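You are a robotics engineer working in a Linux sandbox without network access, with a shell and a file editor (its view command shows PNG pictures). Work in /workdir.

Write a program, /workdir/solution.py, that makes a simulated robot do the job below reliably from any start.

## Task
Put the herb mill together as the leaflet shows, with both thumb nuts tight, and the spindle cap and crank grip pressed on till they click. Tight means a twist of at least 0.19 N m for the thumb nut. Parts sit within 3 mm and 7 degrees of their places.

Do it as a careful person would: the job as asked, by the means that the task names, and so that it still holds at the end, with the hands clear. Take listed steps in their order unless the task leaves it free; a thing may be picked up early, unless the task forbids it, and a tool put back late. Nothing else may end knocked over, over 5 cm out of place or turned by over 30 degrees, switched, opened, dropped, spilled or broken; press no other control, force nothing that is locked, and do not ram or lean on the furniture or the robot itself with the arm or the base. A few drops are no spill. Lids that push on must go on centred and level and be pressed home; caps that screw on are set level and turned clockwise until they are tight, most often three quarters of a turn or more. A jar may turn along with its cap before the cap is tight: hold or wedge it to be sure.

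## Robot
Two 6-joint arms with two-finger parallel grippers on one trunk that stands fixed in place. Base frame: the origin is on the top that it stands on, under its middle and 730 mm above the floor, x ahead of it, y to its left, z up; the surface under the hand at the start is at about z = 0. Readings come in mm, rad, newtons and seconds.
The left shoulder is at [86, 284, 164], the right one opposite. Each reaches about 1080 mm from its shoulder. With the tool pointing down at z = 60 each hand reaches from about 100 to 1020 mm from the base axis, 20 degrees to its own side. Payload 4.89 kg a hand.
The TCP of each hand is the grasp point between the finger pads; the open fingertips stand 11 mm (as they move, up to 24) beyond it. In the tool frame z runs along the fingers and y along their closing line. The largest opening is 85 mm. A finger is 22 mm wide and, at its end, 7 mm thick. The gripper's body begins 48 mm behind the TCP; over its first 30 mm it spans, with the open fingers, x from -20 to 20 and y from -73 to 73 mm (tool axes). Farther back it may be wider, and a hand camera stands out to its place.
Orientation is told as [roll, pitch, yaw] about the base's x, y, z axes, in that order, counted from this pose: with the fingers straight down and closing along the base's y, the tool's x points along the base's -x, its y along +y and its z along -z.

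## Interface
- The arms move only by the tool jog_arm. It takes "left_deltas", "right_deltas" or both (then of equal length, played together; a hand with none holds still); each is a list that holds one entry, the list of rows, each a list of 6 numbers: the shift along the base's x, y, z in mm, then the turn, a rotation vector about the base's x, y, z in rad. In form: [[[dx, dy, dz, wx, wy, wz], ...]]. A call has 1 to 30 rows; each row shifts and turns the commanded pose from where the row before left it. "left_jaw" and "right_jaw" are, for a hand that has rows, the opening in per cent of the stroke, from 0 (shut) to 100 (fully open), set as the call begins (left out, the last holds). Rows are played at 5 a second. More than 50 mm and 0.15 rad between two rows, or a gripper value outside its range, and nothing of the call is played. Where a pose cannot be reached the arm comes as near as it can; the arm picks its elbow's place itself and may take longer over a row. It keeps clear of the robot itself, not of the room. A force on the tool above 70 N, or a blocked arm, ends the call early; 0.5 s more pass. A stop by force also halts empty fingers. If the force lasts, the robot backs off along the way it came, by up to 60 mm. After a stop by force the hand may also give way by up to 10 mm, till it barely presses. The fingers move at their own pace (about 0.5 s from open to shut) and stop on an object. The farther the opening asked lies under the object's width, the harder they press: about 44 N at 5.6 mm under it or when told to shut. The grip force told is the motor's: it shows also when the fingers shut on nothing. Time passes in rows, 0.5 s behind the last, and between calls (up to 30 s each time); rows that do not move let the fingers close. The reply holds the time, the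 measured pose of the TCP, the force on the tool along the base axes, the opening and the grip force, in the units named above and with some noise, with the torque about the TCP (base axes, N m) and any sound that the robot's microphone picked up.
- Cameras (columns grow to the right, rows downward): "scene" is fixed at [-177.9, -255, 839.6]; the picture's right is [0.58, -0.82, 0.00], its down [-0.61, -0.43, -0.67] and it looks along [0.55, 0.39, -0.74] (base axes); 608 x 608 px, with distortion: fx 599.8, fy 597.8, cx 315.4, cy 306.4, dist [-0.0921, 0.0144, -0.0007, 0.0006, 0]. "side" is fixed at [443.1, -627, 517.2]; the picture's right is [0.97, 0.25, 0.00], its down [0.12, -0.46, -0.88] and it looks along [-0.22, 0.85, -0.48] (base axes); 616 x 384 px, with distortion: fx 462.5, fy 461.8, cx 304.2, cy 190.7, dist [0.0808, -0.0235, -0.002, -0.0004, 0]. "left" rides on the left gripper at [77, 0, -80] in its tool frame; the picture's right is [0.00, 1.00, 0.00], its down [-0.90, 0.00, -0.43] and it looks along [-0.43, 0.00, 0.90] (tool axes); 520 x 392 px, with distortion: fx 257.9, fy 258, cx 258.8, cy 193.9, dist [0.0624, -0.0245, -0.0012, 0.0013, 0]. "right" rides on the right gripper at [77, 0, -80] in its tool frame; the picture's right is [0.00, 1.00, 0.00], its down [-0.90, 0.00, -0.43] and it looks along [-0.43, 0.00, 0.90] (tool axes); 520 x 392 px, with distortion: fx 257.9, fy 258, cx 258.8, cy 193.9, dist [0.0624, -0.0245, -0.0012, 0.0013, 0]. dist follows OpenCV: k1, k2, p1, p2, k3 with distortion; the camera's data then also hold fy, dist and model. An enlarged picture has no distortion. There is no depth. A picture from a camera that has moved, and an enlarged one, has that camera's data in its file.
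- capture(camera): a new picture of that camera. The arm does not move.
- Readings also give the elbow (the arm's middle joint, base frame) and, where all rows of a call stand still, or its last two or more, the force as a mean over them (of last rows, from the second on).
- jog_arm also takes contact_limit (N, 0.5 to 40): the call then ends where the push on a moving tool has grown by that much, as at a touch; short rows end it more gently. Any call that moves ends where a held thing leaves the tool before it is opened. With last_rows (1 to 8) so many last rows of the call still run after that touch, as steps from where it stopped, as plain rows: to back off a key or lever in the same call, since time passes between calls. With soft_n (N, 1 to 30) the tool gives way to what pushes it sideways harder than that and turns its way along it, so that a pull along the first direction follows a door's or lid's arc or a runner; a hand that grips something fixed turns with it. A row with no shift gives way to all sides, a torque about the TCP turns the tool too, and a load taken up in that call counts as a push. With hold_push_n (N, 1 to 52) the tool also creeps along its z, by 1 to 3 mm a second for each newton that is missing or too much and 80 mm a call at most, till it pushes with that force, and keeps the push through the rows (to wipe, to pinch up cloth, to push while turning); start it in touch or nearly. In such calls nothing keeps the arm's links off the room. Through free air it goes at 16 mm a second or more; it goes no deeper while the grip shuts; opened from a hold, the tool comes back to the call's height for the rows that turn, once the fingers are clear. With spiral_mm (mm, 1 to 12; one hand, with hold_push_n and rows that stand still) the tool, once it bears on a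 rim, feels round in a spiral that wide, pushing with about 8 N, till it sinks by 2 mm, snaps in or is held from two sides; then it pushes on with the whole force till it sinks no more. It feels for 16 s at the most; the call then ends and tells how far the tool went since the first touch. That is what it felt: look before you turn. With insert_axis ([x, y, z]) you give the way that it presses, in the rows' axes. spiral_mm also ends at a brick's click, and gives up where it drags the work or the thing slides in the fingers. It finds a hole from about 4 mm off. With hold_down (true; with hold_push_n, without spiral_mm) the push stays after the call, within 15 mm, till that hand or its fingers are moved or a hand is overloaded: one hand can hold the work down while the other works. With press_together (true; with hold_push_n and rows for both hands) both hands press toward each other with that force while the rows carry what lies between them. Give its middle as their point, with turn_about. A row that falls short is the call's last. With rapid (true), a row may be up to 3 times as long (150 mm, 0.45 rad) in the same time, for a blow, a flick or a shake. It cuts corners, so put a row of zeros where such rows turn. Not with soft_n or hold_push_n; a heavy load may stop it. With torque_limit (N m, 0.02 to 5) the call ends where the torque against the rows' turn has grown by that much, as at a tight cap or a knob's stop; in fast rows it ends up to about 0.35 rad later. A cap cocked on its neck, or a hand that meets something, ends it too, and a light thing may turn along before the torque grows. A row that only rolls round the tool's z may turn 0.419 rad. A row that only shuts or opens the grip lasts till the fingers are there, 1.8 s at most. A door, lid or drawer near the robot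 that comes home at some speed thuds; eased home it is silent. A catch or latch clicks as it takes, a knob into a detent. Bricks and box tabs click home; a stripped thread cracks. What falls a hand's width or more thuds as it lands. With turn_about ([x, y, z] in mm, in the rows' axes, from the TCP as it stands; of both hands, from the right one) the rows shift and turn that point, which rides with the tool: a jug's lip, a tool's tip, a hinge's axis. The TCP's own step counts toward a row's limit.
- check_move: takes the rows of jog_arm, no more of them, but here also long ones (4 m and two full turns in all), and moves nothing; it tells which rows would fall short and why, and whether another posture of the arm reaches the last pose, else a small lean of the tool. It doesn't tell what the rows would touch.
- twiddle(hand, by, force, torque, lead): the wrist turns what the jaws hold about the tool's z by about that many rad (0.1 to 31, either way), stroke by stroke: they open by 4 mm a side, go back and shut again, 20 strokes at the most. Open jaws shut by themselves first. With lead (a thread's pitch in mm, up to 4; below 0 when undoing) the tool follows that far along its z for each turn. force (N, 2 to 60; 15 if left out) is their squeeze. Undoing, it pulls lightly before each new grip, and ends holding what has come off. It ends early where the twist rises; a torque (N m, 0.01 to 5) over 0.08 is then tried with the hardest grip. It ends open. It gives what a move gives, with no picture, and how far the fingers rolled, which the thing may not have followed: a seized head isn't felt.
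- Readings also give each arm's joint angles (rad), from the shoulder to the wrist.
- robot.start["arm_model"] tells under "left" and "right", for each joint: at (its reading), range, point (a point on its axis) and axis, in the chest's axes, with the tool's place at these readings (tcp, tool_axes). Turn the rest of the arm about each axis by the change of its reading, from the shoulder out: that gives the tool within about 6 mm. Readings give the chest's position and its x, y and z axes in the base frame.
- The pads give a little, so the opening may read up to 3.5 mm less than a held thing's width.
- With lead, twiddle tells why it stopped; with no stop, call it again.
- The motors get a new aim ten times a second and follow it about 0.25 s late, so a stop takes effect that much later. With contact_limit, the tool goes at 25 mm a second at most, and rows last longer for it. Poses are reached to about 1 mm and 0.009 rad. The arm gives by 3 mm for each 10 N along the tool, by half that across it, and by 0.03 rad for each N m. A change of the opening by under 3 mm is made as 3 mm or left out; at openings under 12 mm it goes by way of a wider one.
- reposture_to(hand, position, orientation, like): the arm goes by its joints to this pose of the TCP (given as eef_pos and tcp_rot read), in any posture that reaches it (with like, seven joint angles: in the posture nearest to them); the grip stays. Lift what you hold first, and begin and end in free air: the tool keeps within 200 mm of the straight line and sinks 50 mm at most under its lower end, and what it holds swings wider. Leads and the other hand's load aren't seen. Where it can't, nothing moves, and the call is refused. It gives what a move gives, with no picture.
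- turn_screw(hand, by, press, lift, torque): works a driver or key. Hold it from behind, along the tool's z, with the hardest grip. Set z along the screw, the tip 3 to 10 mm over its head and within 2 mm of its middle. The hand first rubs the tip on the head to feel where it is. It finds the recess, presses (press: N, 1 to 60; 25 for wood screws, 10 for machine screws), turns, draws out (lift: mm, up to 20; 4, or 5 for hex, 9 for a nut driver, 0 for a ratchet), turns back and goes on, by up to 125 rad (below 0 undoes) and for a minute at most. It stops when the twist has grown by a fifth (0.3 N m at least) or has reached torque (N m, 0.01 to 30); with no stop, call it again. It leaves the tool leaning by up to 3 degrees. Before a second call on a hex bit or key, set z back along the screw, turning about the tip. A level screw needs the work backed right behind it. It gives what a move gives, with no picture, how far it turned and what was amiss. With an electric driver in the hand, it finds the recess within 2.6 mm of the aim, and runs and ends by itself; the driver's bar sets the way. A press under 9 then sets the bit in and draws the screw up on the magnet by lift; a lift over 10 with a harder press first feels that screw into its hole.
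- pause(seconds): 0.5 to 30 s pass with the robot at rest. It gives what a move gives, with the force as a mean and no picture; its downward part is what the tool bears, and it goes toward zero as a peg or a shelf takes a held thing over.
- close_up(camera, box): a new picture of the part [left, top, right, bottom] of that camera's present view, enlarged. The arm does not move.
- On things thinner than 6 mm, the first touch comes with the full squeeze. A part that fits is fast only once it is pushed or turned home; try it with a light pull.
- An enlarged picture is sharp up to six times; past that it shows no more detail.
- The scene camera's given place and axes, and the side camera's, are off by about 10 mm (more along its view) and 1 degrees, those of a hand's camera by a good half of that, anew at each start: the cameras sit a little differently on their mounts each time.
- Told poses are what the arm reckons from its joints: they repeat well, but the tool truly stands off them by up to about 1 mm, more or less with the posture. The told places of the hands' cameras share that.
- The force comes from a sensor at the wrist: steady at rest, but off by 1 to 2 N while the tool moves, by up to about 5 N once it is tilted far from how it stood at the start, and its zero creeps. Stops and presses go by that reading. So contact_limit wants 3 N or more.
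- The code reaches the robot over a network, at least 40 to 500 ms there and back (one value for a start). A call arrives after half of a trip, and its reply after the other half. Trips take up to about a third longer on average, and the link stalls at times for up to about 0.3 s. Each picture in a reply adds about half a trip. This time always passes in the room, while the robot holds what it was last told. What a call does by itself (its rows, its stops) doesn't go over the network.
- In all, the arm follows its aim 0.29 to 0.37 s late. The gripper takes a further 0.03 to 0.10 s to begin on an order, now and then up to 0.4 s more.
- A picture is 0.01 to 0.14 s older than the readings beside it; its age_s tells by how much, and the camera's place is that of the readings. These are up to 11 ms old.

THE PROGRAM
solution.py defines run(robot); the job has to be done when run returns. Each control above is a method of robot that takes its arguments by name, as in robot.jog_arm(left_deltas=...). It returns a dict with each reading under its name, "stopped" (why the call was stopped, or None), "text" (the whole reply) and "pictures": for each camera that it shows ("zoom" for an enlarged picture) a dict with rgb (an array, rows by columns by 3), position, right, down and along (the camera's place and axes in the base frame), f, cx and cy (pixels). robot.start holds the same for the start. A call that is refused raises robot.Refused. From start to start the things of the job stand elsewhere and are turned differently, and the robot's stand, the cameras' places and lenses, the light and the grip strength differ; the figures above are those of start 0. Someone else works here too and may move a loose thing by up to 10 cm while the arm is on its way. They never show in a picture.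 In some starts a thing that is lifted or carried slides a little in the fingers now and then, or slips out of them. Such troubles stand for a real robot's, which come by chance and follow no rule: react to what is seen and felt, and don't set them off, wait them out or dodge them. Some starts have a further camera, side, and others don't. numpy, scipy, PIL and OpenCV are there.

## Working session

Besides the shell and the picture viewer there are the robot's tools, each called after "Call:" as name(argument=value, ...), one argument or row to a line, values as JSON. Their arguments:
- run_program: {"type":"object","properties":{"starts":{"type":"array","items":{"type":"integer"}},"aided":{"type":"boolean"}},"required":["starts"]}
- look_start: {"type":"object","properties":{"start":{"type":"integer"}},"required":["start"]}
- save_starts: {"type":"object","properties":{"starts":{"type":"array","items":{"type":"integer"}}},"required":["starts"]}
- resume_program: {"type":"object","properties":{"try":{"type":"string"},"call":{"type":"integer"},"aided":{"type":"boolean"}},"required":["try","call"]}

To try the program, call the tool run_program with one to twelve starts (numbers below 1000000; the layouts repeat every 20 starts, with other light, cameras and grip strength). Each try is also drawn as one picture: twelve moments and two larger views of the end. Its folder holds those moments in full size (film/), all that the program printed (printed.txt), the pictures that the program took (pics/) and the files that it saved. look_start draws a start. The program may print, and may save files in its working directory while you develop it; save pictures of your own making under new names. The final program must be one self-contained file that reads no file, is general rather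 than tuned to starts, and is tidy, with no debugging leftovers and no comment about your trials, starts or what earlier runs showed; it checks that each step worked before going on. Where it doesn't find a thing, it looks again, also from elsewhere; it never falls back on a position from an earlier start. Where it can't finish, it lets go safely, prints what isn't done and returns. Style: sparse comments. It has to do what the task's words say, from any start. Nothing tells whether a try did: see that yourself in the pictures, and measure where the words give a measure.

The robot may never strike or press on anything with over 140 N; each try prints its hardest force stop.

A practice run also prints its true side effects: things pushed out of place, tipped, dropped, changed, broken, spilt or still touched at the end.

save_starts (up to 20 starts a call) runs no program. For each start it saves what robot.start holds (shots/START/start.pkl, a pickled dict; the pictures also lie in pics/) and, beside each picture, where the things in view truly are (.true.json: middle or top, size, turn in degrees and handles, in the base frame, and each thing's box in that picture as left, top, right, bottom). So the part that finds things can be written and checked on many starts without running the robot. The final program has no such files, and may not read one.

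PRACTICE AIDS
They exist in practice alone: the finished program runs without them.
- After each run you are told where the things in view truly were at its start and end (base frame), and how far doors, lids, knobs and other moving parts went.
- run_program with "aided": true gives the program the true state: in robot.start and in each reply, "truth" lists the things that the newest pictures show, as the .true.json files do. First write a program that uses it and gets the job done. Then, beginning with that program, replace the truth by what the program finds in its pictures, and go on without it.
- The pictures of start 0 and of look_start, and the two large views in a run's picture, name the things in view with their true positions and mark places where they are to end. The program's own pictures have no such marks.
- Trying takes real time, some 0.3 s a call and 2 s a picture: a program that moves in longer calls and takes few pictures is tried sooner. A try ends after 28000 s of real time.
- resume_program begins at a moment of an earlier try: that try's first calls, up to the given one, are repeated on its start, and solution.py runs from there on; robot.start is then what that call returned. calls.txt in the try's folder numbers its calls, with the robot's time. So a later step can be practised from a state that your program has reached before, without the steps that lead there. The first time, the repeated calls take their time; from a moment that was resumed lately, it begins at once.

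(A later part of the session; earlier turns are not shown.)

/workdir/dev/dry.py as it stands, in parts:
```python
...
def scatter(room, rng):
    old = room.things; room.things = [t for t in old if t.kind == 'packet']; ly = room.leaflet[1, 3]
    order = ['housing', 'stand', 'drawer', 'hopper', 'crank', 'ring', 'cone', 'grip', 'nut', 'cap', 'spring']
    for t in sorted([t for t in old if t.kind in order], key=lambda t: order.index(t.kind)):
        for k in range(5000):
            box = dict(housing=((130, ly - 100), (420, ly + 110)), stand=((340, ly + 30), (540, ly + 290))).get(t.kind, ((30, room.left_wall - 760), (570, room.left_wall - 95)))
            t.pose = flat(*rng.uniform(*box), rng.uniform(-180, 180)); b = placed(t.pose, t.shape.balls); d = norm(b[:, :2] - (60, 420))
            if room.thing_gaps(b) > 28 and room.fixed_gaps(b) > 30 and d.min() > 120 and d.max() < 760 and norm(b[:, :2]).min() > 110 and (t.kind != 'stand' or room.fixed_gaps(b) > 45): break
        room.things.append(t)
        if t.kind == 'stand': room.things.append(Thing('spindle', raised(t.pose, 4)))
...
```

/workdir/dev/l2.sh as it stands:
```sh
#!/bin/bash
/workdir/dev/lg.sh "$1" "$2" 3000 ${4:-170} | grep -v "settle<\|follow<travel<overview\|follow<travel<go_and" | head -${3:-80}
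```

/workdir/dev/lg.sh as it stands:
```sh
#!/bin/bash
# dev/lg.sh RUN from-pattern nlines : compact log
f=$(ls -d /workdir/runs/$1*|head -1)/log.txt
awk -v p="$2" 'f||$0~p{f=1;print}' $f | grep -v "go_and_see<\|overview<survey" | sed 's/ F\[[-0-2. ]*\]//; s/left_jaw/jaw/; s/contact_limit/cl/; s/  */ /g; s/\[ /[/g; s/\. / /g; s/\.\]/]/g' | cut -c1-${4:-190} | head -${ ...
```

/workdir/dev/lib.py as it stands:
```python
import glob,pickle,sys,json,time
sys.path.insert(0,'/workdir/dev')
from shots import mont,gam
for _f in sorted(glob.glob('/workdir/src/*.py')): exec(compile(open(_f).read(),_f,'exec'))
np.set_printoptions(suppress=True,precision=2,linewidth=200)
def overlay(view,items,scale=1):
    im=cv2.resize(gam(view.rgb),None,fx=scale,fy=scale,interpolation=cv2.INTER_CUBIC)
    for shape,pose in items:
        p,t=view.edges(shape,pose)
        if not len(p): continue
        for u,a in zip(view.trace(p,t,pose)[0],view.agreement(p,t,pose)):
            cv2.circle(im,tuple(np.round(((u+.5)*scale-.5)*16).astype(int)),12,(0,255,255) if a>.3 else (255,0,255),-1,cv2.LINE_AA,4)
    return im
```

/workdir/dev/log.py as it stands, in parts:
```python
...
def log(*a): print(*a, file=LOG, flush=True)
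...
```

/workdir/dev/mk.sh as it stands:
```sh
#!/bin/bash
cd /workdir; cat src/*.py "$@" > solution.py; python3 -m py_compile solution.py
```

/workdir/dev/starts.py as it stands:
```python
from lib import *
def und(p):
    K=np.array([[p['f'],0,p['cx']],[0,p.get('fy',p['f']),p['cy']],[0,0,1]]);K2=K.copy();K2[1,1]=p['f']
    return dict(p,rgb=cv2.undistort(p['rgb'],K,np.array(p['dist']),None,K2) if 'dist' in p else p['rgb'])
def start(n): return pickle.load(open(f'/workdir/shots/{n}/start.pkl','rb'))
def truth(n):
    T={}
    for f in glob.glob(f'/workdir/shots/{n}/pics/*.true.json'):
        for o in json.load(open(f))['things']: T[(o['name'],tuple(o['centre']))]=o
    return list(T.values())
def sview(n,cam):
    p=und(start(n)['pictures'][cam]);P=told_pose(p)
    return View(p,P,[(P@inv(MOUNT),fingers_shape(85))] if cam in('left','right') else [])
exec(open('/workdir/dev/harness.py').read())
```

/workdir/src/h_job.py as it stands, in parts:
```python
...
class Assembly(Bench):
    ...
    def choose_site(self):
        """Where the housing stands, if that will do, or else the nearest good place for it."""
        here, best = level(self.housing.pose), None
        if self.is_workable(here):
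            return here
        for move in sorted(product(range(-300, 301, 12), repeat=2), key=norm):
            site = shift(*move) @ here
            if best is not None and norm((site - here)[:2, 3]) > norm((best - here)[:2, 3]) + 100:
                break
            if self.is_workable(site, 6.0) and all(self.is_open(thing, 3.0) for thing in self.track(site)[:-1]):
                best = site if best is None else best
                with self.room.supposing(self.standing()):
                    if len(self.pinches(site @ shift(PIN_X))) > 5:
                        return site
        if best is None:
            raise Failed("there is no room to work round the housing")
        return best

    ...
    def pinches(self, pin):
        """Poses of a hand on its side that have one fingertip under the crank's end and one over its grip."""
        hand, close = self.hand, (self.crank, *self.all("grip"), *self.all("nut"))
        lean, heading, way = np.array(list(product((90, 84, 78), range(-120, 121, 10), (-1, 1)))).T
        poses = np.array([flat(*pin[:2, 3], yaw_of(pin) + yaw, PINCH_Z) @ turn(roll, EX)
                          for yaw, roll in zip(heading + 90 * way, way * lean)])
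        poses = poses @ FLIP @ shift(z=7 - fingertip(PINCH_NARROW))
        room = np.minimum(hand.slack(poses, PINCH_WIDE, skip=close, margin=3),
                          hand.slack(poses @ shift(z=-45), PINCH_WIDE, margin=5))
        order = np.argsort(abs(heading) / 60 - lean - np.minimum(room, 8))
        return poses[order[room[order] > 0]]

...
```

```bash
cd /workdir && sed -i 's/product((90, 84, 78), range(-120, 121, 10)/product((90, 84), range(-120, 121, 10)/; s/if len(self.pinches(site @ shift(PIN_X))) > 5:/if len(self.pinches(site @ shift(PIN_X))) > 3:/' src/h_job.py && sed -i 's/room.thing_gaps(b) > 28 and room.fixed_gaps(b) > 30/room.thing_gaps(b) > 20 and room.fixed_gaps(b) > 25/' dev/dry.py && cat > dev/rnd.sh <<'EOF'
#!/bin/bash
# dry runs; prints only the troubled ones
cd /workdir; L=$(seq $1 $2); export OMP_NUM_THREADS=1 OPENBLAS_NUM_THREADS=1
echo $L | tr ' ' '\n' | xargs -P2 -I{} sh -c 'timeout 200 python3 dev/dry.py {} > /tmp/dry{}.txt 2>&1'
ok=0; for n in $L; do if grep -q "is together" /tmp/dry$n.txt && ! grep -q "Trying\|Traceback\|parked" /tmp/dry$n.txt; then ok=$((ok+1)); else uniq /tmp/dry$n.txt | grep -v "nut took" | sed 's/Not done.*//; s/few(37):approach:housing//; s/pitch:[a-z]*:[0-9]* //g' | tr '\n' ' ' | cut -c1-380; echo; fi; done; echo "clean $ok; nopinch $(for n in $L; do cat /tmp/dry$n.txt; done | grep -c NOPINCH)"
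EOF
chmod +x dev/rnd.sh; time dev/rnd.sh 20 55
```

```text
--- 22 Trying again: there is no way to grip the drawer Stopped while making room: there is no way to grip the drawer.     clock 179 calls 89 cpu 20 site[-5. 60.  0.] out:hopper>410,-100 out:crank>410,80 site[-5. 60.  0.] site[-5. 60.  0.] site[-5. 60.  0.] site[-5. 60.  0.] site[-5. 60.  0.] site[-5. 60.  0.] site[-5. 60.  0.] 

--- 23 Trying again: the left hand has no free way Stopped while making room: the left hand has no free way.  The left hand could not be parked: the left hand has no free way    clock 129 calls 60 cpu 14 site[-202.  -27.    0.] out:hopper>320,380 out:ring>230,-130 out:crank>380,-130 

--- 24 The herb mill is together. The left hand could not be parked: the left hand has no free way    clock 580 calls 261 cpu 20 out:ring>290,80 out:crank>410,290 out:nut>260,-10 out:spring>410,230 out:grip>200,-70 PINCH lean90 head-80 

--- 25 Trying again: there is no way to grip the spring Stopped while making room: there is no way to grip the spring.     clock 206 calls 99 cpu 33 site[25. 54.  0.] out:crank>230,140 out:drawer>470,290 out:cap>290,50 site[25. 54.  0.] site[25. 54.  0.] site[25. 54.  0.] site[25. 54.  0.] site[25. 54.  0.] site[25. 54.  0.] site[25. 54.  0.] 

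--- 26 Trying again: there is no way to grip the grip Stopped while fitting the grip: there is no way to grip the grip.     clock 503 calls 233 cpu 29 out:crank>440,170 out:drawer>230,-70 out:nut>290,290 out:cone>380,230 

--- 34 Trying again: there is no way to grip the housing Stopped while making room: there is no way to grip the housing.     clock 244 calls 123 cpu 41 site[138. 138.   0.] out:hopper>200,-130 out:drawer>410,50 out:nut>380,260 out:cone>470,230 out:cap>320,200 site[138. 138.   0.] site[138. 138.   0.] site[138. 138.   0.] site[138. 138.   0.] site[138. 138.   0.] site[138. 138. 

--- 43 Trying again: there is no way to grip the nut Stopped while making room: there is no way to grip the nut.     clock 244 calls 120 cpu 14 out:hopper>200,320 out:hopper>200,320 out:hopper>200,320 out:ring>200,-100 out:hopper>230,230 


--- 47 Trying again: there is no way to grip the drawer Stopped while making room: there is no way to grip the drawer.     clock 196 calls 99 cpu 11 out:hopper>260,-10 out:ring>440,50 out:crank>410,320 

--- 53 Trying again: there is no way to grip the drawer Stopped while making room: there is no way to grip the drawer.     clock 185 calls 79 cpu 29 site[189.  18.   0.] out:hopper>320,140 site[189.  18.   0.] site[189.  18.   0.] site[189.  18.   0.] site[189.  18.   0.] site[189.  18.   0.] site[189.  18.   0.] site[189.  18.   0.] 

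clean 26; nopinch 2
real	7m55.153s
user	15m30.321s
sys	0m8.358s
```

```bash
cd /workdir; dev/mk.sh dev/log.py
```

```text
(no output)
```

Call:
run_program(
  starts=[23,33,1,2,5,7,8,10],
  aided=true,
)

```text
start 23: the program ran to its end; ended at 1461 s after 721 calls; force stops 0; side effects: none; picture: runs/030_start23/film.png
truly, at the start (base frame, mm): mill housing middle [223.0, 192.0, 52.0], turned -113.0 degrees; catch drawer middle [218.0, 417.0, 19.0], turned -151.0 degrees; spindle middle [375.0, 211.0, 59.0], turned -59.0 degrees; burr spring middle [134.0, 64.0, 6.0], turned 173.0 degrees; cone burr middle [54.0, 283.0, 10.0], turned -97.0 degrees; ring burr middle [372.0, 321.0, 15.0], turned 95.0 degrees; hopper middle [352.0, -139.0, 21.0], turned -86.0 degrees; crank middle [271.0, -71.0, 10.0], turned 64.0 degrees; thumb nut middle [201.0, 7.0, 11.0], turned 23.0 degrees; thumb nut middle [78.0, 82.0, 11.0], turned 19.0 degrees; spindle cap middle [252.0, -146.0, 8.0], turned -156.0 degrees; crank grip middle [131.0, -117.0, 16.0], turned 121.0 degrees; leaflet middle [534.0, 115.0, 133.0], turned -90.0 degrees; spindle stand middle [375.0, 211.0, 15.0], turned -59.0 degrees; cornflower tea packet middle [360.0, -272.0, 10.0], turned -90.0 degrees
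truly, at the end (base frame, mm): mill housing middle [313.0, 68.0, 52.0], turned -106.0 degrees; catch drawer middle [308.0, 70.0, 29.0], turned -106.0 degrees; spindle middle [326.0, 64.0, 103.0], turned -12.0 degrees; burr spring middle [325.0, 65.0, 72.0], turned 176.0 degrees; cone burr middle [325.0, 64.0, 88.0], turned -95.0 degrees; ring burr middle [325.0, 64.0, 75.0], turned 93.0 degrees; hopper middle [326.0, 65.0, 111.0], turned -106.0 degrees; crank middle [319.0, 30.0, 144.0], turned -102.0 degrees; thumb nut middle [343.0, 124.0, 105.0], turned 35.0 degrees; thumb nut middle [308.0, 5.0, 105.0], turned -102.0 degrees; spindle cap middle [326.0, 64.0, 156.0], turned -157.0 degrees; crank grip middle [311.0, -6.0, 153.0], turned 120.0 degrees; leaflet middle [532.0, 124.0, 133.0], turned -91.0 degrees; spindle stand middle [375.0, 211.0, 15.0], turned -59.0 degrees; cornflower tea packet middle [360.0, -272.0, 10.0], turned -90.0 degrees
truly, parts that move: cream mailer left lid wing turns from 90 (shut) to 0 (open) degrees: 0 at the start, 0 to 0 on the way, 0 at the end; cream mailer left back ear turns from 90 (shut) to 0 (open) degrees: 0 at the start, 0 to 0 on the way, 0 at the end; cream mailer back wall turns from 90 (shut) to 0 (open) degrees: -0 at the start, -0 to -0 on the way, -0 at the end; cream mailer lid turns from 90 (shut) to 0 (open) degrees: -0 at the start, -0 to -0 on the way, -0 at the end
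Trying again: the cone slipped out of the fingers
The nut took a twist of 0.24 N m.
The nut took a twist of 0.22 N m.
The herb mill is together.

start 33: the program crashed; ended at 362 s after 255 calls; force stops 0; side effects: none; picture: runs/030_start33/film.png
truly, at the start (base frame, mm): mill housing middle [142.0, 128.0, 52.0], turned 167.0 degrees; catch drawer middle [186.0, 268.0, 19.0], turned 94.0 degrees; spindle middle [381.0, 314.0, 59.0], turned -71.0 degrees; burr spring middle [318.0, -26.0, 6.0], turned 132.0 degrees; cone burr middle [285.0, 456.0, 10.0], turned -45.0 degrees; ring burr middle [212.0, 425.0, 15.0], turned 138.0 degrees; hopper middle [478.0, -152.0, 21.0], turned -92.0 degrees; crank middle [407.0, 77.0, 10.0], turned -135.0 degrees; thumb nut middle [385.0, -138.0, 11.0], turned 74.0 degrees; thumb nut middle [404.0, -13.0, 11.0], turned -16.0 degrees; spindle cap middle [233.0, -172.0, 8.0], turned 3.0 degrees; crank grip middle [458.0, -27.0, 16.0], turned -130.0 degrees; leaflet middle [631.0, 109.0, 133.0], turned -90.0 degrees; cornflower tea packet middle [460.0, -272.0, 10.0], turned -90.0 degrees; spindle stand middle [381.0, 314.0, 15.0], turned -71.0 degrees; marigold tea packet middle [360.0, -272.0, 10.0], turned -90.0 degrees
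truly, at the end (base frame, mm): mill housing middle [196.0, -17.0, 52.0], turned 159.0 degrees; catch drawer middle [197.0, -12.0, 29.0], turned 159.0 degrees; spindle middle [191.0, -29.0, 103.0], turned -94.0 degrees; burr spring middle [350.0, -70.0, 6.0], turned 132.0 degrees; cone burr middle [410.0, 201.0, 10.0], turned -67.0 degrees; ring burr middle [320.0, 170.0, 15.0], turned 138.0 degrees; hopper middle [478.0, -152.0, 21.0], turned -92.0 degrees; crank middle [407.0, 77.0, 10.0], turned -135.0 degrees; thumb nut middle [385.0, -138.0, 11.0], turned 74.0 degrees; thumb nut middle [404.0, -13.0, 11.0], turned -16.0 degrees; spindle cap middle [233.0, -172.0, 8.0], turned 3.0 degrees; crank grip middle [458.0, -27.0, 16.0], turned -130.0 degrees; spindle stand middle [381.0, 314.0, 15.0], turned -71.0 degrees; cream mailer left back ear middle [411.0, -425.0, 2.0], turned to 0.0 degrees (shut 90.0, open 0.0); cream mailer back wall middle [412.0, -540.0, 2.0], turned to -0.0 degrees (shut 90.0, open 0.0); cream mailer left outer wall middle [327.0, -418.0, 2.0], turned to -0.0 degrees (shut 90.0, open 0.0)
truly, parts that move: cream mailer left back ear turns from 90 (shut) to 0 (open) degrees: 0 at the start, 0 to 0 on the way, 0 at the end; cream mailer back wall turns from 90 (shut) to 0 (open) degrees: -0 at the start, -0 to -0 on the way, -0 at the end; cream mailer left outer wall turns from 90 (shut) to 0 (open) degrees: -0 at the start, -0 to -0 on the way, -0 at the end
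Trying again: it did not check out
Trying again: it did not check out
Trying again: the spindle is no longer where it was
Traceback (most recent call last):
  File "solution.py", line 1787, in run
    try: _run(robot)
         ~~~~^^^^^^^
  File "solution.py", line 1708, in run
    action()
    ~~~~~~^^
  File "solution.py", line 1683, in fit
    self.attempt(once)
    ~~~~~~~~~~~~^^^^^^
  File "solution.py", line 1659, in attempt
    if action():
       ~~~~~~^^
  File "solution.py", line 1680, in once
    put_on(part)
    ~~~~~~^^^^^^
  File "solution.py", line 1777, in wrapped
    try: r = f(self, *a, **k)
             ~^^^^^^^^^^^^^^^
  File "solution.py", line 1524, in slip_on
    self.lower(part, self.approach(part))
                     ~~~~~~~~~~~~~^^^^^^
  File "solution.py", line 1481, in approach
    self.fetch(part)
    ~~~~~~~~~~^^^^^^
  File "solution.py", line 1327, in fetch
    self.find(part, first and yaw_of(first.pose @ FLIP))
    ~~~~~~~~~^^^^^^^^^^^^^^^^^^^^^^^^^^^^^^^^^^^^^^^^^^^
  File "solution.py", line 1130, in find
    self.identify(thing, self.overview(*last, 300), last - 190, last + 190)
    ~~~~~~~~~~~~~^^^^^^^^^^^^^^^^^^^^^^^^^^^^^^^^^^^^^^^^^^^^^^^^^^^^^^^^^^
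  File "solution.py", line 1088, in identify
    look, best = LOOKS[thing.kind], (0.0, thing.pose)
                 ~~~~~^^^^^^^^^^^^
KeyError: 'spindle'

start 1: the program ran to its end; ended at 1049 s after 885 calls; force stops 0; side effects: none; picture: runs/030_start1/film.png
truly, at the start (base frame, mm): mill housing middle [403.0, 105.0, 52.0], turned -153.0 degrees; catch drawer middle [363.0, 389.0, 19.0], turned -97.0 degrees; spindle middle [427.0, 273.0, 59.0], turned -111.0 degrees; burr spring middle [199.0, 95.0, 6.0], turned 28.0 degrees; cone burr middle [484.0, 371.0, 10.0], turned 135.0 degrees; ring burr middle [148.0, 287.0, 15.0], turned -17.0 degrees; hopper middle [342.0, -85.0, 21.0], turned 145.0 degrees; crank middle [189.0, 19.0, 10.0], turned 101.0 degrees; thumb nut middle [361.0, -190.0, 11.0], turned 9.0 degrees; thumb nut middle [133.0, 15.0, 11.0], turned 131.0 degrees; spindle cap middle [483.0, -103.0, 8.0], turned 54.0 degrees; crank grip middle [566.0, -166.0, 16.0], turned -122.0 degrees; cornflower tea packet middle [460.0, -272.0, 10.0], turned -90.0 degrees; leaflet middle [625.0, 81.0, 133.0], turned -92.0 degrees; spindle stand middle [427.0, 273.0, 15.0], turned -111.0 degrees; marigold tea packet middle [360.0, -272.0, 10.0], turned -90.0 degrees
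truly, at the end (base frame, mm): mill housing middle [403.0, 105.0, 52.0], turned -153.0 degrees; catch drawer middle [309.0, 338.0, 19.0], turned -45.0 degrees; spindle middle [427.0, 273.0, 59.0], turned -111.0 degrees; burr spring middle [199.0, 95.0, 6.0], turned 28.0 degrees; cone burr middle [500.0, 350.0, 10.0], turned 128.0 degrees; ring burr middle [259.0, 200.0, 15.0], turned -18.0 degrees; hopper middle [342.0, -85.0, 21.0], turned 145.0 degrees; crank middle [189.0, 19.0, 10.0], turned 101.0 degrees; thumb nut middle [361.0, -190.0, 11.0], turned 9.0 degrees; thumb nut middle [133.0, 15.0, 11.0], turned 131.0 degrees; spindle cap middle [483.0, -103.0, 8.0], turned 54.0 degrees; crank grip middle [566.0, -166.0, 16.0], turned -122.0 degrees; cornflower tea packet middle [460.0, -272.0, 10.0], turned -90.0 degrees; leaflet middle [625.0, 81.0, 133.0], turned -92.0 degrees; spindle stand middle [427.0, 273.0, 15.0], turned -111.0 degrees; marigold tea packet middle [360.0, -272.0, 10.0], turned -90.0 degrees
truly, parts that move: cream mailer left back ear turns from 90 (shut) to 0 (open) degrees: 0 at the start, 0 to 0 on the way, 0 at the end; cream mailer back wall turns from 90 (shut) to 0 (open) degrees: -0 at the start, -0 to -0 on the way, -0 at the end; cream mailer left lid wing turns from 90 (shut) to 0 (open) degrees: 0 at the start, 0 to 0 on the way, 0 at the end; cream mailer left outer wall turns from 90 (shut) to 0 (open) degrees: -0 at the start, -0 to -0 on the way, -0 at the end; cream mailer left inner wall turns from 90 (shut) to 0 (open) degrees: 0 at the start, 0 to 0 on the way, 0 at the end
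Trying again: the grip is nowhere to be seen
Trying again: the grip is nowhere to be seen
Trying again: the grip is nowhere to be seen
Trying again: the grip is nowhere to be seen
Trying again: the grip is nowhere to be seen
Trying again: the grip is nowhere to be seen
Trying again: the grip is nowhere to be seen
Trying again: the grip is nowhere to be seen
Stopped while making room: the grip is nowhere to be seen. Not done: making room, fitting the drawer, fitting the spindle, fitting the spring, fitting the cone, fitting the ring, fitting the hopper, fitting the nut, fitting the nut, fitting the crank, fitting the grip, fitting the cap

start 2: the program ran to its end; ended at 1068 s after 646 calls; force stops 0; side effects: none; picture: runs/030_start2/film.png
truly, at the start (base frame, mm): mill housing middle [274.0, 108.0, 52.0], turned 27.0 degrees; catch drawer middle [311.0, 356.0, 19.0], turned -116.0 degrees; spindle middle [428.0, 149.0, 59.0], turned -101.0 degrees; burr spring middle [479.0, 423.0, 6.0], turned -150.0 degrees; cone burr middle [294.0, -55.0, 10.0], turned 125.0 degrees; ring burr middle [386.0, 257.0, 15.0], turned 75.0 degrees; hopper middle [443.0, -77.0, 21.0], turned 92.0 degrees; crank middle [154.0, -112.0, 10.0], turned 85.0 degrees; thumb nut middle [312.0, 245.0, 11.0], turned 164.0 degrees; thumb nut middle [378.0, -96.0, 11.0], turned -107.0 degrees; spindle cap middle [103.0, -31.0, 8.0], turned -46.0 degrees; crank grip middle [458.0, 38.0, 16.0], turned -54.0 degrees; leaflet middle [628.0, 100.0, 133.0], turned -90.0 degrees; spindle stand middle [428.0, 149.0, 15.0], turned -101.0 degrees; cornflower tea packet middle [460.0, -272.0, 10.0], turned -90.0 degrees; marigold tea packet middle [360.0, -272.0, 10.0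], turned -90.0 degrees
truly, at the end (base frame, mm): mill housing middle [308.0, 99.0, 52.0], turned 35.0 degrees; catch drawer middle [311.0, 94.0, 29.0], turned 35.0 degrees; spindle middle [301.0, 110.0, 103.0], turned -145.0 degrees; burr spring middle [301.0, 109.0, 72.0], turned -144.0 degrees; cone burr middle [301.0, 109.0, 88.0], turned 132.0 degrees; ring burr middle [301.0, 109.0, 75.0], turned 80.0 degrees; hopper middle [301.0, 110.0, 111.0], turned 35.0 degrees; crank middle [330.0, 130.0, 143.0], turned 35.0 degrees; thumb nut middle [352.0, 145.0, 105.0], turned 98.0 degrees; thumb nut middle [250.0, 74.0, 105.0], turned -127.0 degrees; spindle cap middle [231.0, -131.0, 8.0], turned -46.0 degrees; crank grip middle [360.0, 151.0, 152.0], turned -48.0 degrees; leaflet middle [628.0, 100.0, 133.0], turned -90.0 degrees; spindle stand middle [427.0, 150.0, 15.0], turned -101.0 degrees; cornflower tea packet middle [460.0, -272.0, 10.0], turned -90.0 degrees; marigold tea packet middle [360.0, -272.0, 10.0], turned -90.0 degrees
truly, parts that move: cream mailer left back ear turns from 90 (shut) to 0 (open) degrees: 0 at the start, 0 to 0 on the way, 0 at the end; cream mailer back wall turns from 90 (shut) to 0 (open) degrees: -0 at the start, -0 to -0 on the way, -0 at the end; cream mailer left outer wall turns from 90 (shut) to 0 (open) degrees: -0 at the start, -0 to -0 on the way, -0 at the end; cream mailer left inner wall turns from 90 (shut) to 0 (open) degrees: 0 at the start, 0 to 0 on the way, 0 at the end
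The nut took a twist of 0.24 N m.
The nut took a twist of 0.25 N m.
Trying again: the grip did not click
Trying again: the grip did not click
Trying again: the grip did not click
Trying again: the grip did not click
Trying again: the grip did not click
Trying again: the grip did not click
Stopped while fitting the grip: the grip did not click. Not done: fitting the grip, fitting the cap

start 5: the program ran to its end; ended at 1082 s after 617 calls; force stops 0; side effects: none; picture: runs/030_start5/film.png
truly, at the start (base frame, mm): mill housing middle [378.0, 100.0, 52.0], turned -90.0 degrees; catch drawer middle [142.0, 242.0, 19.0], turned -144.0 degrees; spindle middle [453.0, 248.0, 59.0], turned -82.0 degrees; burr spring middle [344.0, 233.0, 6.0], turned -52.0 degrees; cone burr middle [190.0, 99.0, 10.0], turned 39.0 degrees; ring burr middle [368.0, 294.0, 15.0], turned 40.0 degrees; hopper middle [411.0, -81.0, 21.0], turned 91.0 degrees; crank middle [204.0, -63.0, 10.0], turned -41.0 degrees; thumb nut middle [331.0, -209.0, 11.0], turned 149.0 degrees; thumb nut middle [229.0, 185.0, 11.0], turned 87.0 degrees; spindle cap middle [303.0, -27.0, 8.0], turned 68.0 degrees; crank grip middle [226.0, 43.0, 16.0], turned -145.0 degrees; spindle stand middle [453.0, 248.0, 15.0], turned -82.0 degrees; leaflet middle [623.0, 39.0, 133.0], turned -88.0 degrees; marigold tea packet middle [360.0, -272.0, 10.0], turned -90.0 degrees; cornflower tea packet middle [460.0, -272.0, 10.0], turned -90.0 degrees
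truly, at the end (base frame, mm): mill housing middle [378.0, 100.0, 52.0], turned -90.0 degrees; catch drawer middle [372.0, 100.0, 29.0], turned -90.0 degrees; spindle middle [390.0, 99.0, 103.0], turned -89.0 degrees; burr spring middle [390.0, 99.0, 72.0], turned -51.0 degrees; cone burr middle [390.0, 99.0, 88.0], turned 38.0 degrees; ring burr middle [391.0, 100.0, 75.0], turned 40.0 degrees; hopper middle [390.0, 99.0, 111.0], turned 90.0 degrees; crank middle [391.0, 64.0, 143.0], turned -89.0 degrees; thumb nut middle [390.0, 38.0, 105.0], turned 119.0 degrees; thumb nut middle [391.0, 162.0, 105.0], turned 92.0 degrees; spindle cap middle [390.0, 98.0, 156.0], turned 68.0 degrees; crank grip middle [391.0, 27.0, 153.0], turned -145.0 degrees; leaflet middle [623.0, 39.0, 133.0], turned -88.0 degrees; spindle stand middle [453.0, 248.0, 15.0], turned -82.0 degrees; marigold tea packet middle [360.0, -272.0, 10.0], turned -90.0 degrees; cornflower tea packet middle [460.0, -272.0, 10.0], turned -90.0 degrees
truly, parts that move: cream mailer left back ear turns from 90 (shut) to 0 (open) degrees: 0 at the start, 0 to 0 on the way, 0 at the end; cream mailer back wall turns from 90 (shut) to 0 (open) degrees: -0 at the start, -0 to -0 on the way, -0 at the end; cream mailer left outer wall turns from 90 (shut) to 0 (open) degrees: -0 at the start, -0 to -0 on the way, -0 at the end; cream mailer left inner wall turns from 90 (shut) to 0 (open) degrees: 0 at the start, 0 to 0 on the way, 0 at the end
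Trying again: the spring did not go on
The nut took a twist of 0.31 N m.
The nut took a twist of 0.34 N m.
The herb mill is together.

start 7: the program ran to its end; ended at 1038 s after 585 calls; force stops 0; side effects: none; picture: runs/030_start7/film.png
truly, at the start (base frame, mm): mill housing middle [340.0, 86.0, 52.0], turned -97.0 degrees; catch drawer middle [174.0, 140.0, 19.0], turned -30.0 degrees; spindle middle [435.0, 302.0, 59.0], turned -89.0 degrees; burr spring middle [281.0, 371.0, 6.0], turned 118.0 degrees; cone burr middle [92.0, 281.0, 10.0], turned -80.0 degrees; ring burr middle [401.0, 421.0, 15.0], turned -35.0 degrees; hopper middle [440.0, -139.0, 21.0], turned 76.0 degrees; crank middle [266.0, -85.0, 10.0], turned 55.0 degrees; thumb nut middle [351.0, -87.0, 11.0], turned -117.0 degrees; thumb nut middle [259.0, -174.0, 11.0], turned 51.0 degrees; spindle cap middle [169.0, -24.0, 8.0], turned 33.0 degrees; crank grip middle [341.0, -139.0, 16.0], turned 83.0 degrees; leaflet middle [631.0, 146.0, 133.0], turned -90.0 degrees; cornflower tea packet middle [460.0, -272.0, 10.0], turned -90.0 degrees; spindle stand middle [435.0, 302.0, 15.0], turned -89.0 degrees; marigold tea packet middle [360.0, -272.0, 10.0], turned -90.0 degrees
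truly, at the end (base frame, mm): mill housing middle [339.0, 87.0, 52.0], turned -97.0 degrees; catch drawer middle [334.0, 87.0, 29.0], turned -97.0 degrees; spindle middle [351.0, 85.0, 103.0], turned -98.0 degrees; burr spring middle [351.0, 85.0, 72.0], turned 111.0 degrees; cone burr middle [351.0, 85.0, 88.0], turned -116.0 degrees; ring burr middle [352.0, 85.0, 75.0], turned -42.0 degrees; hopper middle [351.0, 85.0, 111.0], turned 82.0 degrees; crank middle [347.0, 50.0, 144.0], turned -98.0 degrees; thumb nut middle [359.0, 147.0, 105.0], turned -152.0 degrees; thumb nut middle [344.0, 24.0, 105.0], turned -27.0 degrees; spindle cap middle [351.0, 84.0, 156.0], turned 41.0 degrees; crank grip middle [342.0, 14.0, 153.0], turned 75.0 degrees; leaflet middle [631.0, 146.0, 133.0], turned -90.0 degrees; cornflower tea packet middle [460.0, -272.0, 10.0], turned -90.0 degrees; spindle stand middle [435.0, 302.0, 15.0], turned -89.0 degrees; marigold tea packet middle [360.0, -272.0, 10.0], turned -90.0 degrees
truly, parts that move: cream mailer left lid wing turns from 90 (shut) to 0 (open) degrees: 0 at the start, 0 to 0 on the way, 0 at the end; cream mailer tuck flap turns from 90 (shut) to 0 (open) degrees: -0 at the start, -0 to -0 on the way, -0 at the end; cream mailer left back ear turns from 90 (shut) to 0 (open) degrees: 0 at the start, 0 to 0 on the way, 0 at the end; cream mailer back wall turns from 90 (shut) to 0 (open) degrees: -0 at the start, -0 to -0 on the way, -0 at the end; cream mailer left outer wall turns from 90 (shut) to 0 (open) degrees: -0 at the start, -0 to -0 on the way, -0 at the end; cream mailer left inner wall turns from 90 (shut) to 0 (open) degrees: 0 at the start, 0 to 0 on the way, 0 at the end
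The nut took a twist of 0.30 N m.
The nut took a twist of 0.32 N m.
The herb mill is together.

start 8: the program ran to its end; ended at 1066 s after 617 calls; force stops 0; side effects: none; picture: runs/030_start8/film.png
truly, at the start (base frame, mm): mill housing middle [399.0, 31.0, 52.0], turned -87.0 degrees; catch drawer middle [251.0, 283.0, 19.0], turned 86.0 degrees; spindle middle [340.0, 163.0, 59.0], turned -94.0 degrees; burr spring middle [338.0, 270.0, 6.0], turned 172.0 degrees; cone burr middle [244.0, -15.0, 10.0], turned 118.0 degrees; ring burr middle [505.0, 387.0, 15.0], turned -178.0 degrees; hopper middle [566.0, -193.0, 21.0], turned -178.0 degrees; crank middle [168.0, 111.0, 10.0], turned 111.0 degrees; thumb nut middle [443.0, -110.0, 11.0], turned 15.0 degrees; thumb nut middle [258.0, 50.0, 11.0], turned -168.0 degrees; spindle cap middle [166.0, -41.0, 8.0], turned 33.0 degrees; crank grip middle [276.0, -132.0, 16.0], turned 81.0 degrees; cornflower tea packet middle [460.0, -272.0, 10.0], turned -90.0 degrees; leaflet middle [615.0, 121.0, 133.0], turned -95.0 degrees; marigold tea packet middle [360.0, -272.0, 10.0], turned -90.0 degrees; cream mailer left lid wing middle [497.0, -437.0, 2.0], turned to 0.0 degrees (shut 90.0, open 0.0)
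truly, at the end (base frame, mm): mill housing middle [399.0, 32.0, 52.0], turned -88.0 degrees; catch drawer middle [393.0, 32.0, 29.0], turned -88.0 degrees; spindle middle [411.0, 32.0, 103.0], turned -86.0 degrees; cone burr middle [412.0, 32.0, 88.0], turned 158.0 degrees; ring burr middle [412.0, 32.0, 75.0], turned -177.0 degrees; hopper middle [411.0, 32.0, 111.0], turned 93.0 degrees; crank middle [414.0, -2.0, 144.0], turned -86.0 degrees; thumb nut middle [409.0, 94.0, 105.0], turned -13.0 degrees; thumb nut middle [414.0, -29.0, 105.0], turned -31.0 degrees; spindle cap middle [411.0, 32.0, 156.0], turned 36.0 degrees; crank grip middle [416.0, -39.0, 153.0], turned 84.0 degrees; cornflower tea packet middle [460.0, -272.0, 10.0], turned -90.0 degrees; leaflet middle [615.0, 121.0, 133.0], turned -95.0 degrees; marigold tea packet middle [360.0, -272.0, 10.0], turned -90.0 degrees; cream mailer left lid wing middle [497.0, -437.0, 2.0], turned to 0.0 degrees (shut 90.0, open 0.0); cream mailer left inner wall middle [327.0, -353.0, 2.0], turned to 0.0 degrees (shut 90.0, open 0.0)
truly, parts that move: cream mailer left lid wing turns from 90 (shut) to 0 (open) degrees: 0 at the start, 0 to 0 on the way, 0 at the end; cream mailer left back ear turns from 90 (shut) to 0 (open) degrees: 0 at the start, 0 to 0 on the way, 0 at the end; cream mailer back wall turns from 90 (shut) to 0 (open) degrees: -0 at the start, -0 to -0 on the way, -0 at the end; cream mailer left outer wall turns from 90 (shut) to 0 (open) degrees: -0 at the start, -0 to -0 on the way, -0 at the end; cream mailer left inner wall turns from 90 (shut) to 0 (open) degrees: 0 at the start, 0 to 0 on the way, 0 at the end
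The nut took a twist of 0.38 N m.
The nut took a twist of 0.32 N m.
The herb mill is together.

start 10: the program ran to its end; ended at 1124 s after 616 calls; force stops 0; side effects: none; picture: runs/030_start10/film.png
truly, at the start (base frame, mm): mill housing middle [362.0, 98.0, 52.0], turned 82.0 degrees; catch drawer middle [436.0, 427.0, 19.0], turned -107.0 degrees; spindle middle [403.0, 243.0, 59.0], turned -68.0 degrees; burr spring middle [252.0, 142.0, 6.0], turned -131.0 degrees; cone burr middle [190.0, 286.0, 10.0], turned -23.0 degrees; ring burr middle [371.0, 332.0, 15.0], turned -55.0 degrees; hopper middle [418.0, -115.0, 21.0], turned 91.0 degrees; crank middle [298.0, -144.0, 10.0], turned 91.0 degrees; thumb nut middle [208.0, 203.0, 11.0], turned -121.0 degrees; thumb nut middle [237.0, -177.0, 11.0], turned -121.0 degrees; spindle cap middle [506.0, -200.0, 8.0], turned -157.0 degrees; crank grip middle [195.0, -4.0, 16.0], turned 139.0 degrees; leaflet middle [630.0, 46.0, 133.0], turned -89.0 degrees; spindle stand middle [403.0, 243.0, 15.0], turned -68.0 degrees; cornflower tea packet middle [460.0, -272.0, 10.0], turned -90.0 degrees; marigold tea packet middle [360.0, -272.0, 10.0], turned -90.0 degrees
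truly, at the end (base frame, mm): mill housing middle [360.0, 99.0, 52.0], turned 82.0 degrees; catch drawer middle [366.0, 98.0, 29.0], turned 82.0 degrees; spindle middle [348.0, 101.0, 103.0], turned -7.0 degrees; burr spring middle [347.0, 100.0, 72.0], turned -131.0 degrees; cone burr middle [348.0, 101.0, 88.0], turned -61.0 degrees; ring burr middle [348.0, 101.0, 75.0], turned -62.0 degrees; hopper middle [348.0, 100.0, 111.0], turned 82.0 degrees; crank middle [351.0, 135.0, 144.0], turned 83.0 degrees; thumb nut middle [357.0, 162.0, 105.0], turned -172.0 degrees; thumb nut middle [339.0, 39.0, 105.0], turned -96.0 degrees; spindle cap middle [348.0, 101.0, 156.0], turned -150.0 degrees; crank grip middle [355.0, 172.0, 153.0], turned 146.0 degrees; leaflet middle [630.0, 46.0, 133.0], turned -89.0 degrees; spindle stand middle [403.0, 243.0, 15.0], turned -68.0 degrees; cornflower tea packet middle [460.0, -272.0, 10.0], turned -90.0 degrees; marigold tea packet middle [360.0, -272.0, 10.0], turned -90.0 degrees
truly, parts that move: cream mailer left back ear turns from 90 (shut) to 0 (open) degrees: 0 at the start, 0 to 0 on the way, 0 at the end; cream mailer back wall turns from 90 (shut) to 0 (open) degrees: -0 at the start, -0 to -0 on the way, -0 at the end; cream mailer left outer wall turns from 90 (shut) to 0 (open) degrees: -0 at the start, -0 to -0 on the way, -0 at the end; cream mailer left inner wall turns from 90 (shut) to 0 (open) degrees: 0 at the start, 0 to 0 on the way, 0 at the end; cream mailer left wall top turns from 90 (shut) to 0 (open) degrees: 0 at the start, 0 to 0 on the way, 0 at the end; cream mailer left lid wing turns from 90 (shut) to 0 (open) degrees: 0 at the start, 0 to 0 on the way, 0 at the end
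The nut took a twist of 0.25 N m.
The nut took a twist of 0.22 N m.
The herb mill is together.
```

```bash
cd /workdir && cat > dev/f.sh <<'EOF'
#!/bin/bash
# dev/f.sh RUN from to
sed -n "$2,$3p" /workdir/runs/$1/log.txt | grep -v "settle<\|follow<travel<overview\|go_and_see<" | sed 's/ F\[[-0-2. ]*\]//; s/left_jaw/jaw/; s/contact_limit/cl/; s/  */ /g; s/\[ /[/g; s/\. / /g; s/\.\]/]/g; s/stopped in row [0-9]* (left hand)://' | cut -c1-${4:-160}
EOF
chmod +x dev/f.sh; dev/l2.sh 030_start2 "== pinch_on" 62 | grep -v "take<lift\|check_hold\|travel<go_and" | tail -38; echo; dev/l2.sh 030_start33 "== is_seated spindle" 24; echo; grep "candidates grip\|inspect<identify grip" runs/030_start1/log.txt | head -12 | cut -c1-150; n=$(grep -n "spring did not go on" runs/030_start5/log.txt | head -1 | cut -d: -f1); dev/f.sh 030_start5 $((n-24)) $((n+16))
```

```text
 fit148 is_seated<pinch_on grip q0.52 d[0.9 0.1 -1 0.1 0.6 0 ] at [360.5 149.6 136.5] yaw 34.2
 fit149 is_seated<pinch_on grip q0.56 d[0.4 -0.1 -30.3 -0.4 2 -0 ] at [360.3 149.2 136.2] yaw 34.2
 -> True
#601 t1002 follow<travel<pinch_on l [374.7 95.3 225.4] [82 1 10] w50.4 g0 F[-2 3 -0] jaw=58.8 
#602 t1005 follow<travel<pinch_on l [386.1 96.2 150.8] [90 0 25] w50.4 g0 F[-1 4 -0] jaw=58.8 
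#606 t1011 pinch_on<fit<run l [372.6 124.9 150.6] [90 0 25] w50.4 g0 F[-1 4 -0] cl=5 stopped in row 7 (left hand): TOUCH
 TRUTH drawer [311.0, 94.0, 29.0] yaw 35.0 tilt 0 z [10.0, 48.0]
 TRUTH spring [301.0, 109.0, 72.0] yaw -144.0 tilt 0 z [66.0, 78.0]
 TRUTH ring [301.0, 109.0, 75.0] yaw 80.0 tilt 0 z [60.0, 90.0]
 TRUTH crank [330.0, 130.0, 143.0] yaw 35.0 tilt 5 z [130.0, 156.0]
 TRUTH nut [352.0, 145.0, 105.0] yaw 98.0 tilt 0 z [94.0, 116.0]
#607 t1013 pinch_on<fit<run l [386.6 95 151 ] [90 0 25] w50.4 g0 F[-1 4 -1] 
!! pinch_on: the grip did not click
#608 t1014 rise<back_off<fit l [386.6 95 150.9] [90 0 25] w50.4 g0 F[-1 4 -1] 
== pinch_on grip
#610 t1015 follow<travel<pinch_on l [385.9 94.9 151.7] [90 0 25] w50.4 g0 F[-1 4 -1] jaw=58.8 
#611 t1018 pinch_on<fit<run l [372.6 125.2 150.9] [90 0 25] w50.4 g0 F[-0 4 -1] cl=5 stopped in row 8 (left hand): TOUCH
#612 t1020 pinch_on<fit<run l [386.3 95 151.3] [90 0 25] w50.4 g0 F[-1 4 -1] 
!! pinch_on: the grip did not click
#613 t1021 rise<back_off<fit l [386.4 95.1 151.2] [90 0 25] w50.4 g0 F[-1 4 -1] 
== pinch_on grip
#615 t1022 follow<travel<pinch_on l [386.4 95.1 151.2] [90 0 25] w50.4 g0 F[-1 4 -1] jaw=58.8 
#619 t1028 pinch_on<fit<run l [372.3 125.3 151.5] [90 0 25] w50.4 g0 F[-1 4 -1] cl=5 stopped in row 8 (left hand): TOUCH
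 TRUTH hopper [301.0, 110.0, 111.0] yaw 34.0 tilt 0 z [90.0, 132.0]
#620 t1030 pinch_on<fit<run l [386.4 94.7 151.7] [90 0 25] w50.4 g0 F[-2 4 -1] 
!! pinch_on: the grip did not click
#621 t1032 rise<back_off<fit l [386.4 94.8 151.6] [90 0 25] w50.4 g0 F[-2 4 -1] 
== pinch_on grip
#623 t1033 follow<travel<pinch_on l [386.4 94.8 151.6] [90 0 25] w50.4 g0 F[-1 4 -1] jaw=58.8 
#627 t1039 pinch_on<fit<run l [372.5 125.5 152.2] [90 0 25] w50.4 g0 F[-0 3 -0] cl=5 stopped in row 8 (left hand): TOUCH
#628 t1041 pinch_on<fit<run l [385.1 95.2 152 ] [90 0 25] w50.4 g0 F[-2 4 -0] 
!! pinch_on: the grip did not click
#629 t1042 rise<back_off<fit l [385.1 95.2 152 ] [90 0 25] w50.4 g0 F[-2 4 -0] 
== pinch_on grip
#631 t1044 follow<travel<pinch_on l [385.1 95.2 152 ] [90 0 25] w50.4 g0 F[-2 4 -0] jaw=58.8 
#632 t1046 pinch_on<fit<run l [372.2 125 151.9] [90 0 25] w50.4 g0 F[-0 3 -1] cl=5 stopped in row 7 (left hand): TOUCH
#633 t1048 pinch_on<fit<run l [385.7 95 152.2] [90 0 25] w50.4 g0 F[-2 4 -0] 
!! pinch_on: the grip did not click

== is_seated spindle
 fit59 measure_mill<is_seated housing q0.76 d[0.1 0 0 0 0 -0 ] at [191.4 -28.3 -2.6] yaw 158.8
 fit60 is_seated<fit spindle q0.87 d[0.6 0.6 3.2 0.1 -0 15.8] at [190.7 -29.1 48.6] yaw 174.6
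 fit61 is_seated<fit spindle q0.85 d[0.5 0.6 -26.2 0 0.1 16.1] at [190.8 -29.1 48.2] yaw 174.9
 -> False
== slip_on spindle
 fit62 inspect<see stand q0.94 d[0.3 0.3 0 0 0 0 ] at [380.8 313.9 0 ] yaw 18.8
#246 t355 follow<take<lift l [380.5 314.1 148.6] [-0 0 -161] w23.7 g0 jaw=28.2 
 fit63 take<lift spindle q0.13 d[4.3 0.2 0 0 0 -0 ] at [384.8 315.5 4 ] yaw 18.8
!! slip_on: the spindle is no longer where it was
#248 t356 rise<back_off<fit l [380.4 314.1 148.6] [-0 0 -161] w23.7 g0 
== slip_on spindle
#251 t361 overview<find<fetch l [380.3 278.4 195.3] [0 25 -90] w85.1 g0 
Traceback (most recent call last):
 File "solution.py", line 1787, in run
 try: _run(robot)
 ~~~~^^^^^^^
 File "solution.py", line 1708, in run
 action()
 ~~~~~~^^
 File "solution.py", line 1683, in fit
 self.attempt(once)
 ~~~~~~~~~~~~^^^^^^
 File "solution.py", line 1659, in attempt

   candidates grip 0.48@201,-14 0.31@147,-244 0.20@75,20 0.18@403,-324
   candidates grip 0.31@147,-244 0.21@478,-87 0.20@75,20 0.18@403,-324
   fit26 inspect<identify grip q0.22 d[-5.8  0.7  0.   0.   0.   0. ] at [ 140.8 -243.2    0. ] yaw 0.0
   candidates grip 0.70@184,-12 0.45@185,90 0.35@124,-20 0.30@89,28
   candidates grip 0.33@148,-244 0.24@401,-323 0.20@78,20 0.19@475,-88
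   candidates grip 0.33@148,-244 0.24@401,-323 0.20@78,20 0.19@475,-88
   fit49 inspect<identify grip q0.23 d[-6.1  0.1  0.   0.   0.   0. ] at [ 141.5 -243.8    0. ] yaw 0.0
   candidates grip 0.37@479,-260 0.35@359,-164 0.24@318,-304 0.14@459,-276
   candidates grip 0.37@479,-260 0.35@359,-164 0.24@318,-304 0.14@459,-276
   fit58 inspect<identify grip q0.22 d[ 5.8 -4.5  0.   0.   0.   0. ] at [ 484.5 -264.1    0. ] yaw 0.0
   fit60 inspect<identify grip q0.18 d[ 5.7 -1.1  0.   0.   0.   0. ] at [ 364.6 -165.     0. ] yaw 0.0
   candidates grip 0.43@260,-280 0.34@283,-306 0.33@192,-171 0.29@205,-104
#163 t240 set_opening<take<lift l [344.7 231.5 26.2] [-0 0 -120] w13.9 g26 jaw=0 
#164 t242 rise<lift<fetch l [344.6 231.4 65.7] [-0 0 -120] w13.9 g27 
 TRUTH spring [344.0, 232.0, 46.0] yaw -53.0 tilt 0 z [40.0, 52.0]
 fit52 check_hold<lift spring q0.68 d[-0.1 -0.3 -0 0 -0 0 ] at [344.9 230.6 39.5] yaw -0.0
 fit53 check_hold<lift spring q0.72 d[-0.1 -0.1 10.7 0 -0 0 ] at [345 230.8 40.3] yaw -0.0
#167 t246 follow<travel<approach l [391.3 98.6 189.3] [-0 0 -120] w13.9 g26 
 TRUTH spring [391.0, 99.0, 170.0] yaw -53.0 tilt 0 z [164.0, 176.0]
 fit54 check_hold<approach spring q0.69 d[-0.5 -0.7 -0 0 0 0 ] at [391 97 163.1] yaw -0.0
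 fit55 check_hold<approach spring q0.75 d[-0 -0.1 10.9 0 0 0 ] at [391.5 97.7 164.1] yaw -0.0
 fit56 approach<slip_on housing q0.89 d[-0 -0.4 0 0 0 -0 ] at [390.6 98.8 0 ] yaw -90.1
#171 t251 lower<slip_on<fit l [392.5 99.3 161.8] [-0 0 -120] w13.9 g27 cl=4  TOUCH
 TRUTH spring [392.0, 100.0, 142.0] yaw -53.0 tilt 0 z [136.0, 148.0]
#172 t268 lower<slip_on<fit l [393.1 101.7 161.5] [0 -0 -121] w13.9 g27 F[-1 -1 8] hold_push_n=6 spiral_mm=3 the left tool went since the first touch: [0.1, 2.7
 TRUTH spring [393.0, 102.0, 142.0] yaw -53.0 tilt 1 z [136.0, 148.0]
#173 t270 rise<lower<slip_on l [392.4 101.9 193.1] [-0 0 -120] w13.9 g27 
 TRUTH spring [392.0, 103.0, 174.0] yaw -53.0 tilt 0 z [167.0, 180.0]
 fit57 check_hold<lower spring q0.68 d[-0 -0 -0 0 0 0] at [391.8 100.4 167.1] yaw -0.1
 fit58 check_hold<lower spring q0.68 d[-0 -0 10 0 0 0] at [391.8 100.4 167.1] yaw -0.1
#176 t273 follow<travel<go_and_see l [368.8 59.8 175.5] [1 20 -120] w13.9 g27 
 TRUTH spring [372.0, 66.0, 157.0] yaw -52.0 tilt 20 z [148.0, 166.0]
 fit59 measure_mill<lower housing q0.85 d[0.5 -0.5 0 0 0 -0.1] at [390.5 98.3 0 ] yaw -90.1
 fit60 measure_mill<lower spindle q0.86 d[-0 0 0 0.1 0 1.4] at [390.5 98.3 48 ] yaw -88.6
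!! slip_on: the spring did not go on
#180 t276 rise<back_off<fit l [368.8 59.8 175.4] [1 20 -120] w13.9 g27 
== slip_on spring
#182 t278 follow<travel<approach l [391.1 99.6 189.3] [-0 -0 -120] w13.9 g27 
 fit61 check_hold<approach spring q0.74 d[0 0 -0 -0 -0 0] at [390.8 97.8 163 ] yaw -0.1
 fit62 check_hold<approach spring q0.72 d[-0 -0 9.9 -0 -0 0 ] at [390.8 97.8 162.9] yaw -0.1
 fit63 approach<slip_on housing q0.90 d[-0.2 0.4 0 0 0 0 ] at [390.9 98.5 0 ] yaw -90.1
#185 t282 lower<slip_on<fit l [391.3 99.2 161.5] [-0 -0 -120] w13.9 g27 cl=4  TOUCH
#186 t295 lower<slip_on<fit l [388.8 96.8 108.6] [0 1 -120] w13.9 g26 hold_push_n=6 spiral_mm=3 the left tool went since the first touch: [-2.8, -1.8, 0.2] |  i
 TRUTH spring [389.0, 98.0, 89.0] yaw -53.0 tilt 1 z [83.0, 95.0]
#187 t296 set_opening<let_go<slip_on l [388.8 96.9 108.7] [0 1 -120] w26.4 g0 jaw=30.5 
 TRUTH spring [389.0, 100.0, 72.0] yaw -51.0 tilt 0 z [66.0, 78.0]
#188 t298 rise<slip_on<fit l [388.9 97.1 138.7] [0 1 -120] w26.4 g0 
== is_seated spring
#190 t300 follow<travel<go_and_see l [383.1 86.3 144.3] [-0 -0 -120] w85.1 g0 jaw=100 
#194 t303 follow<travel<go_and_see l [368.1 58.9 175.6] [0 20 -120] w85.1 g0 jaw=100 
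```

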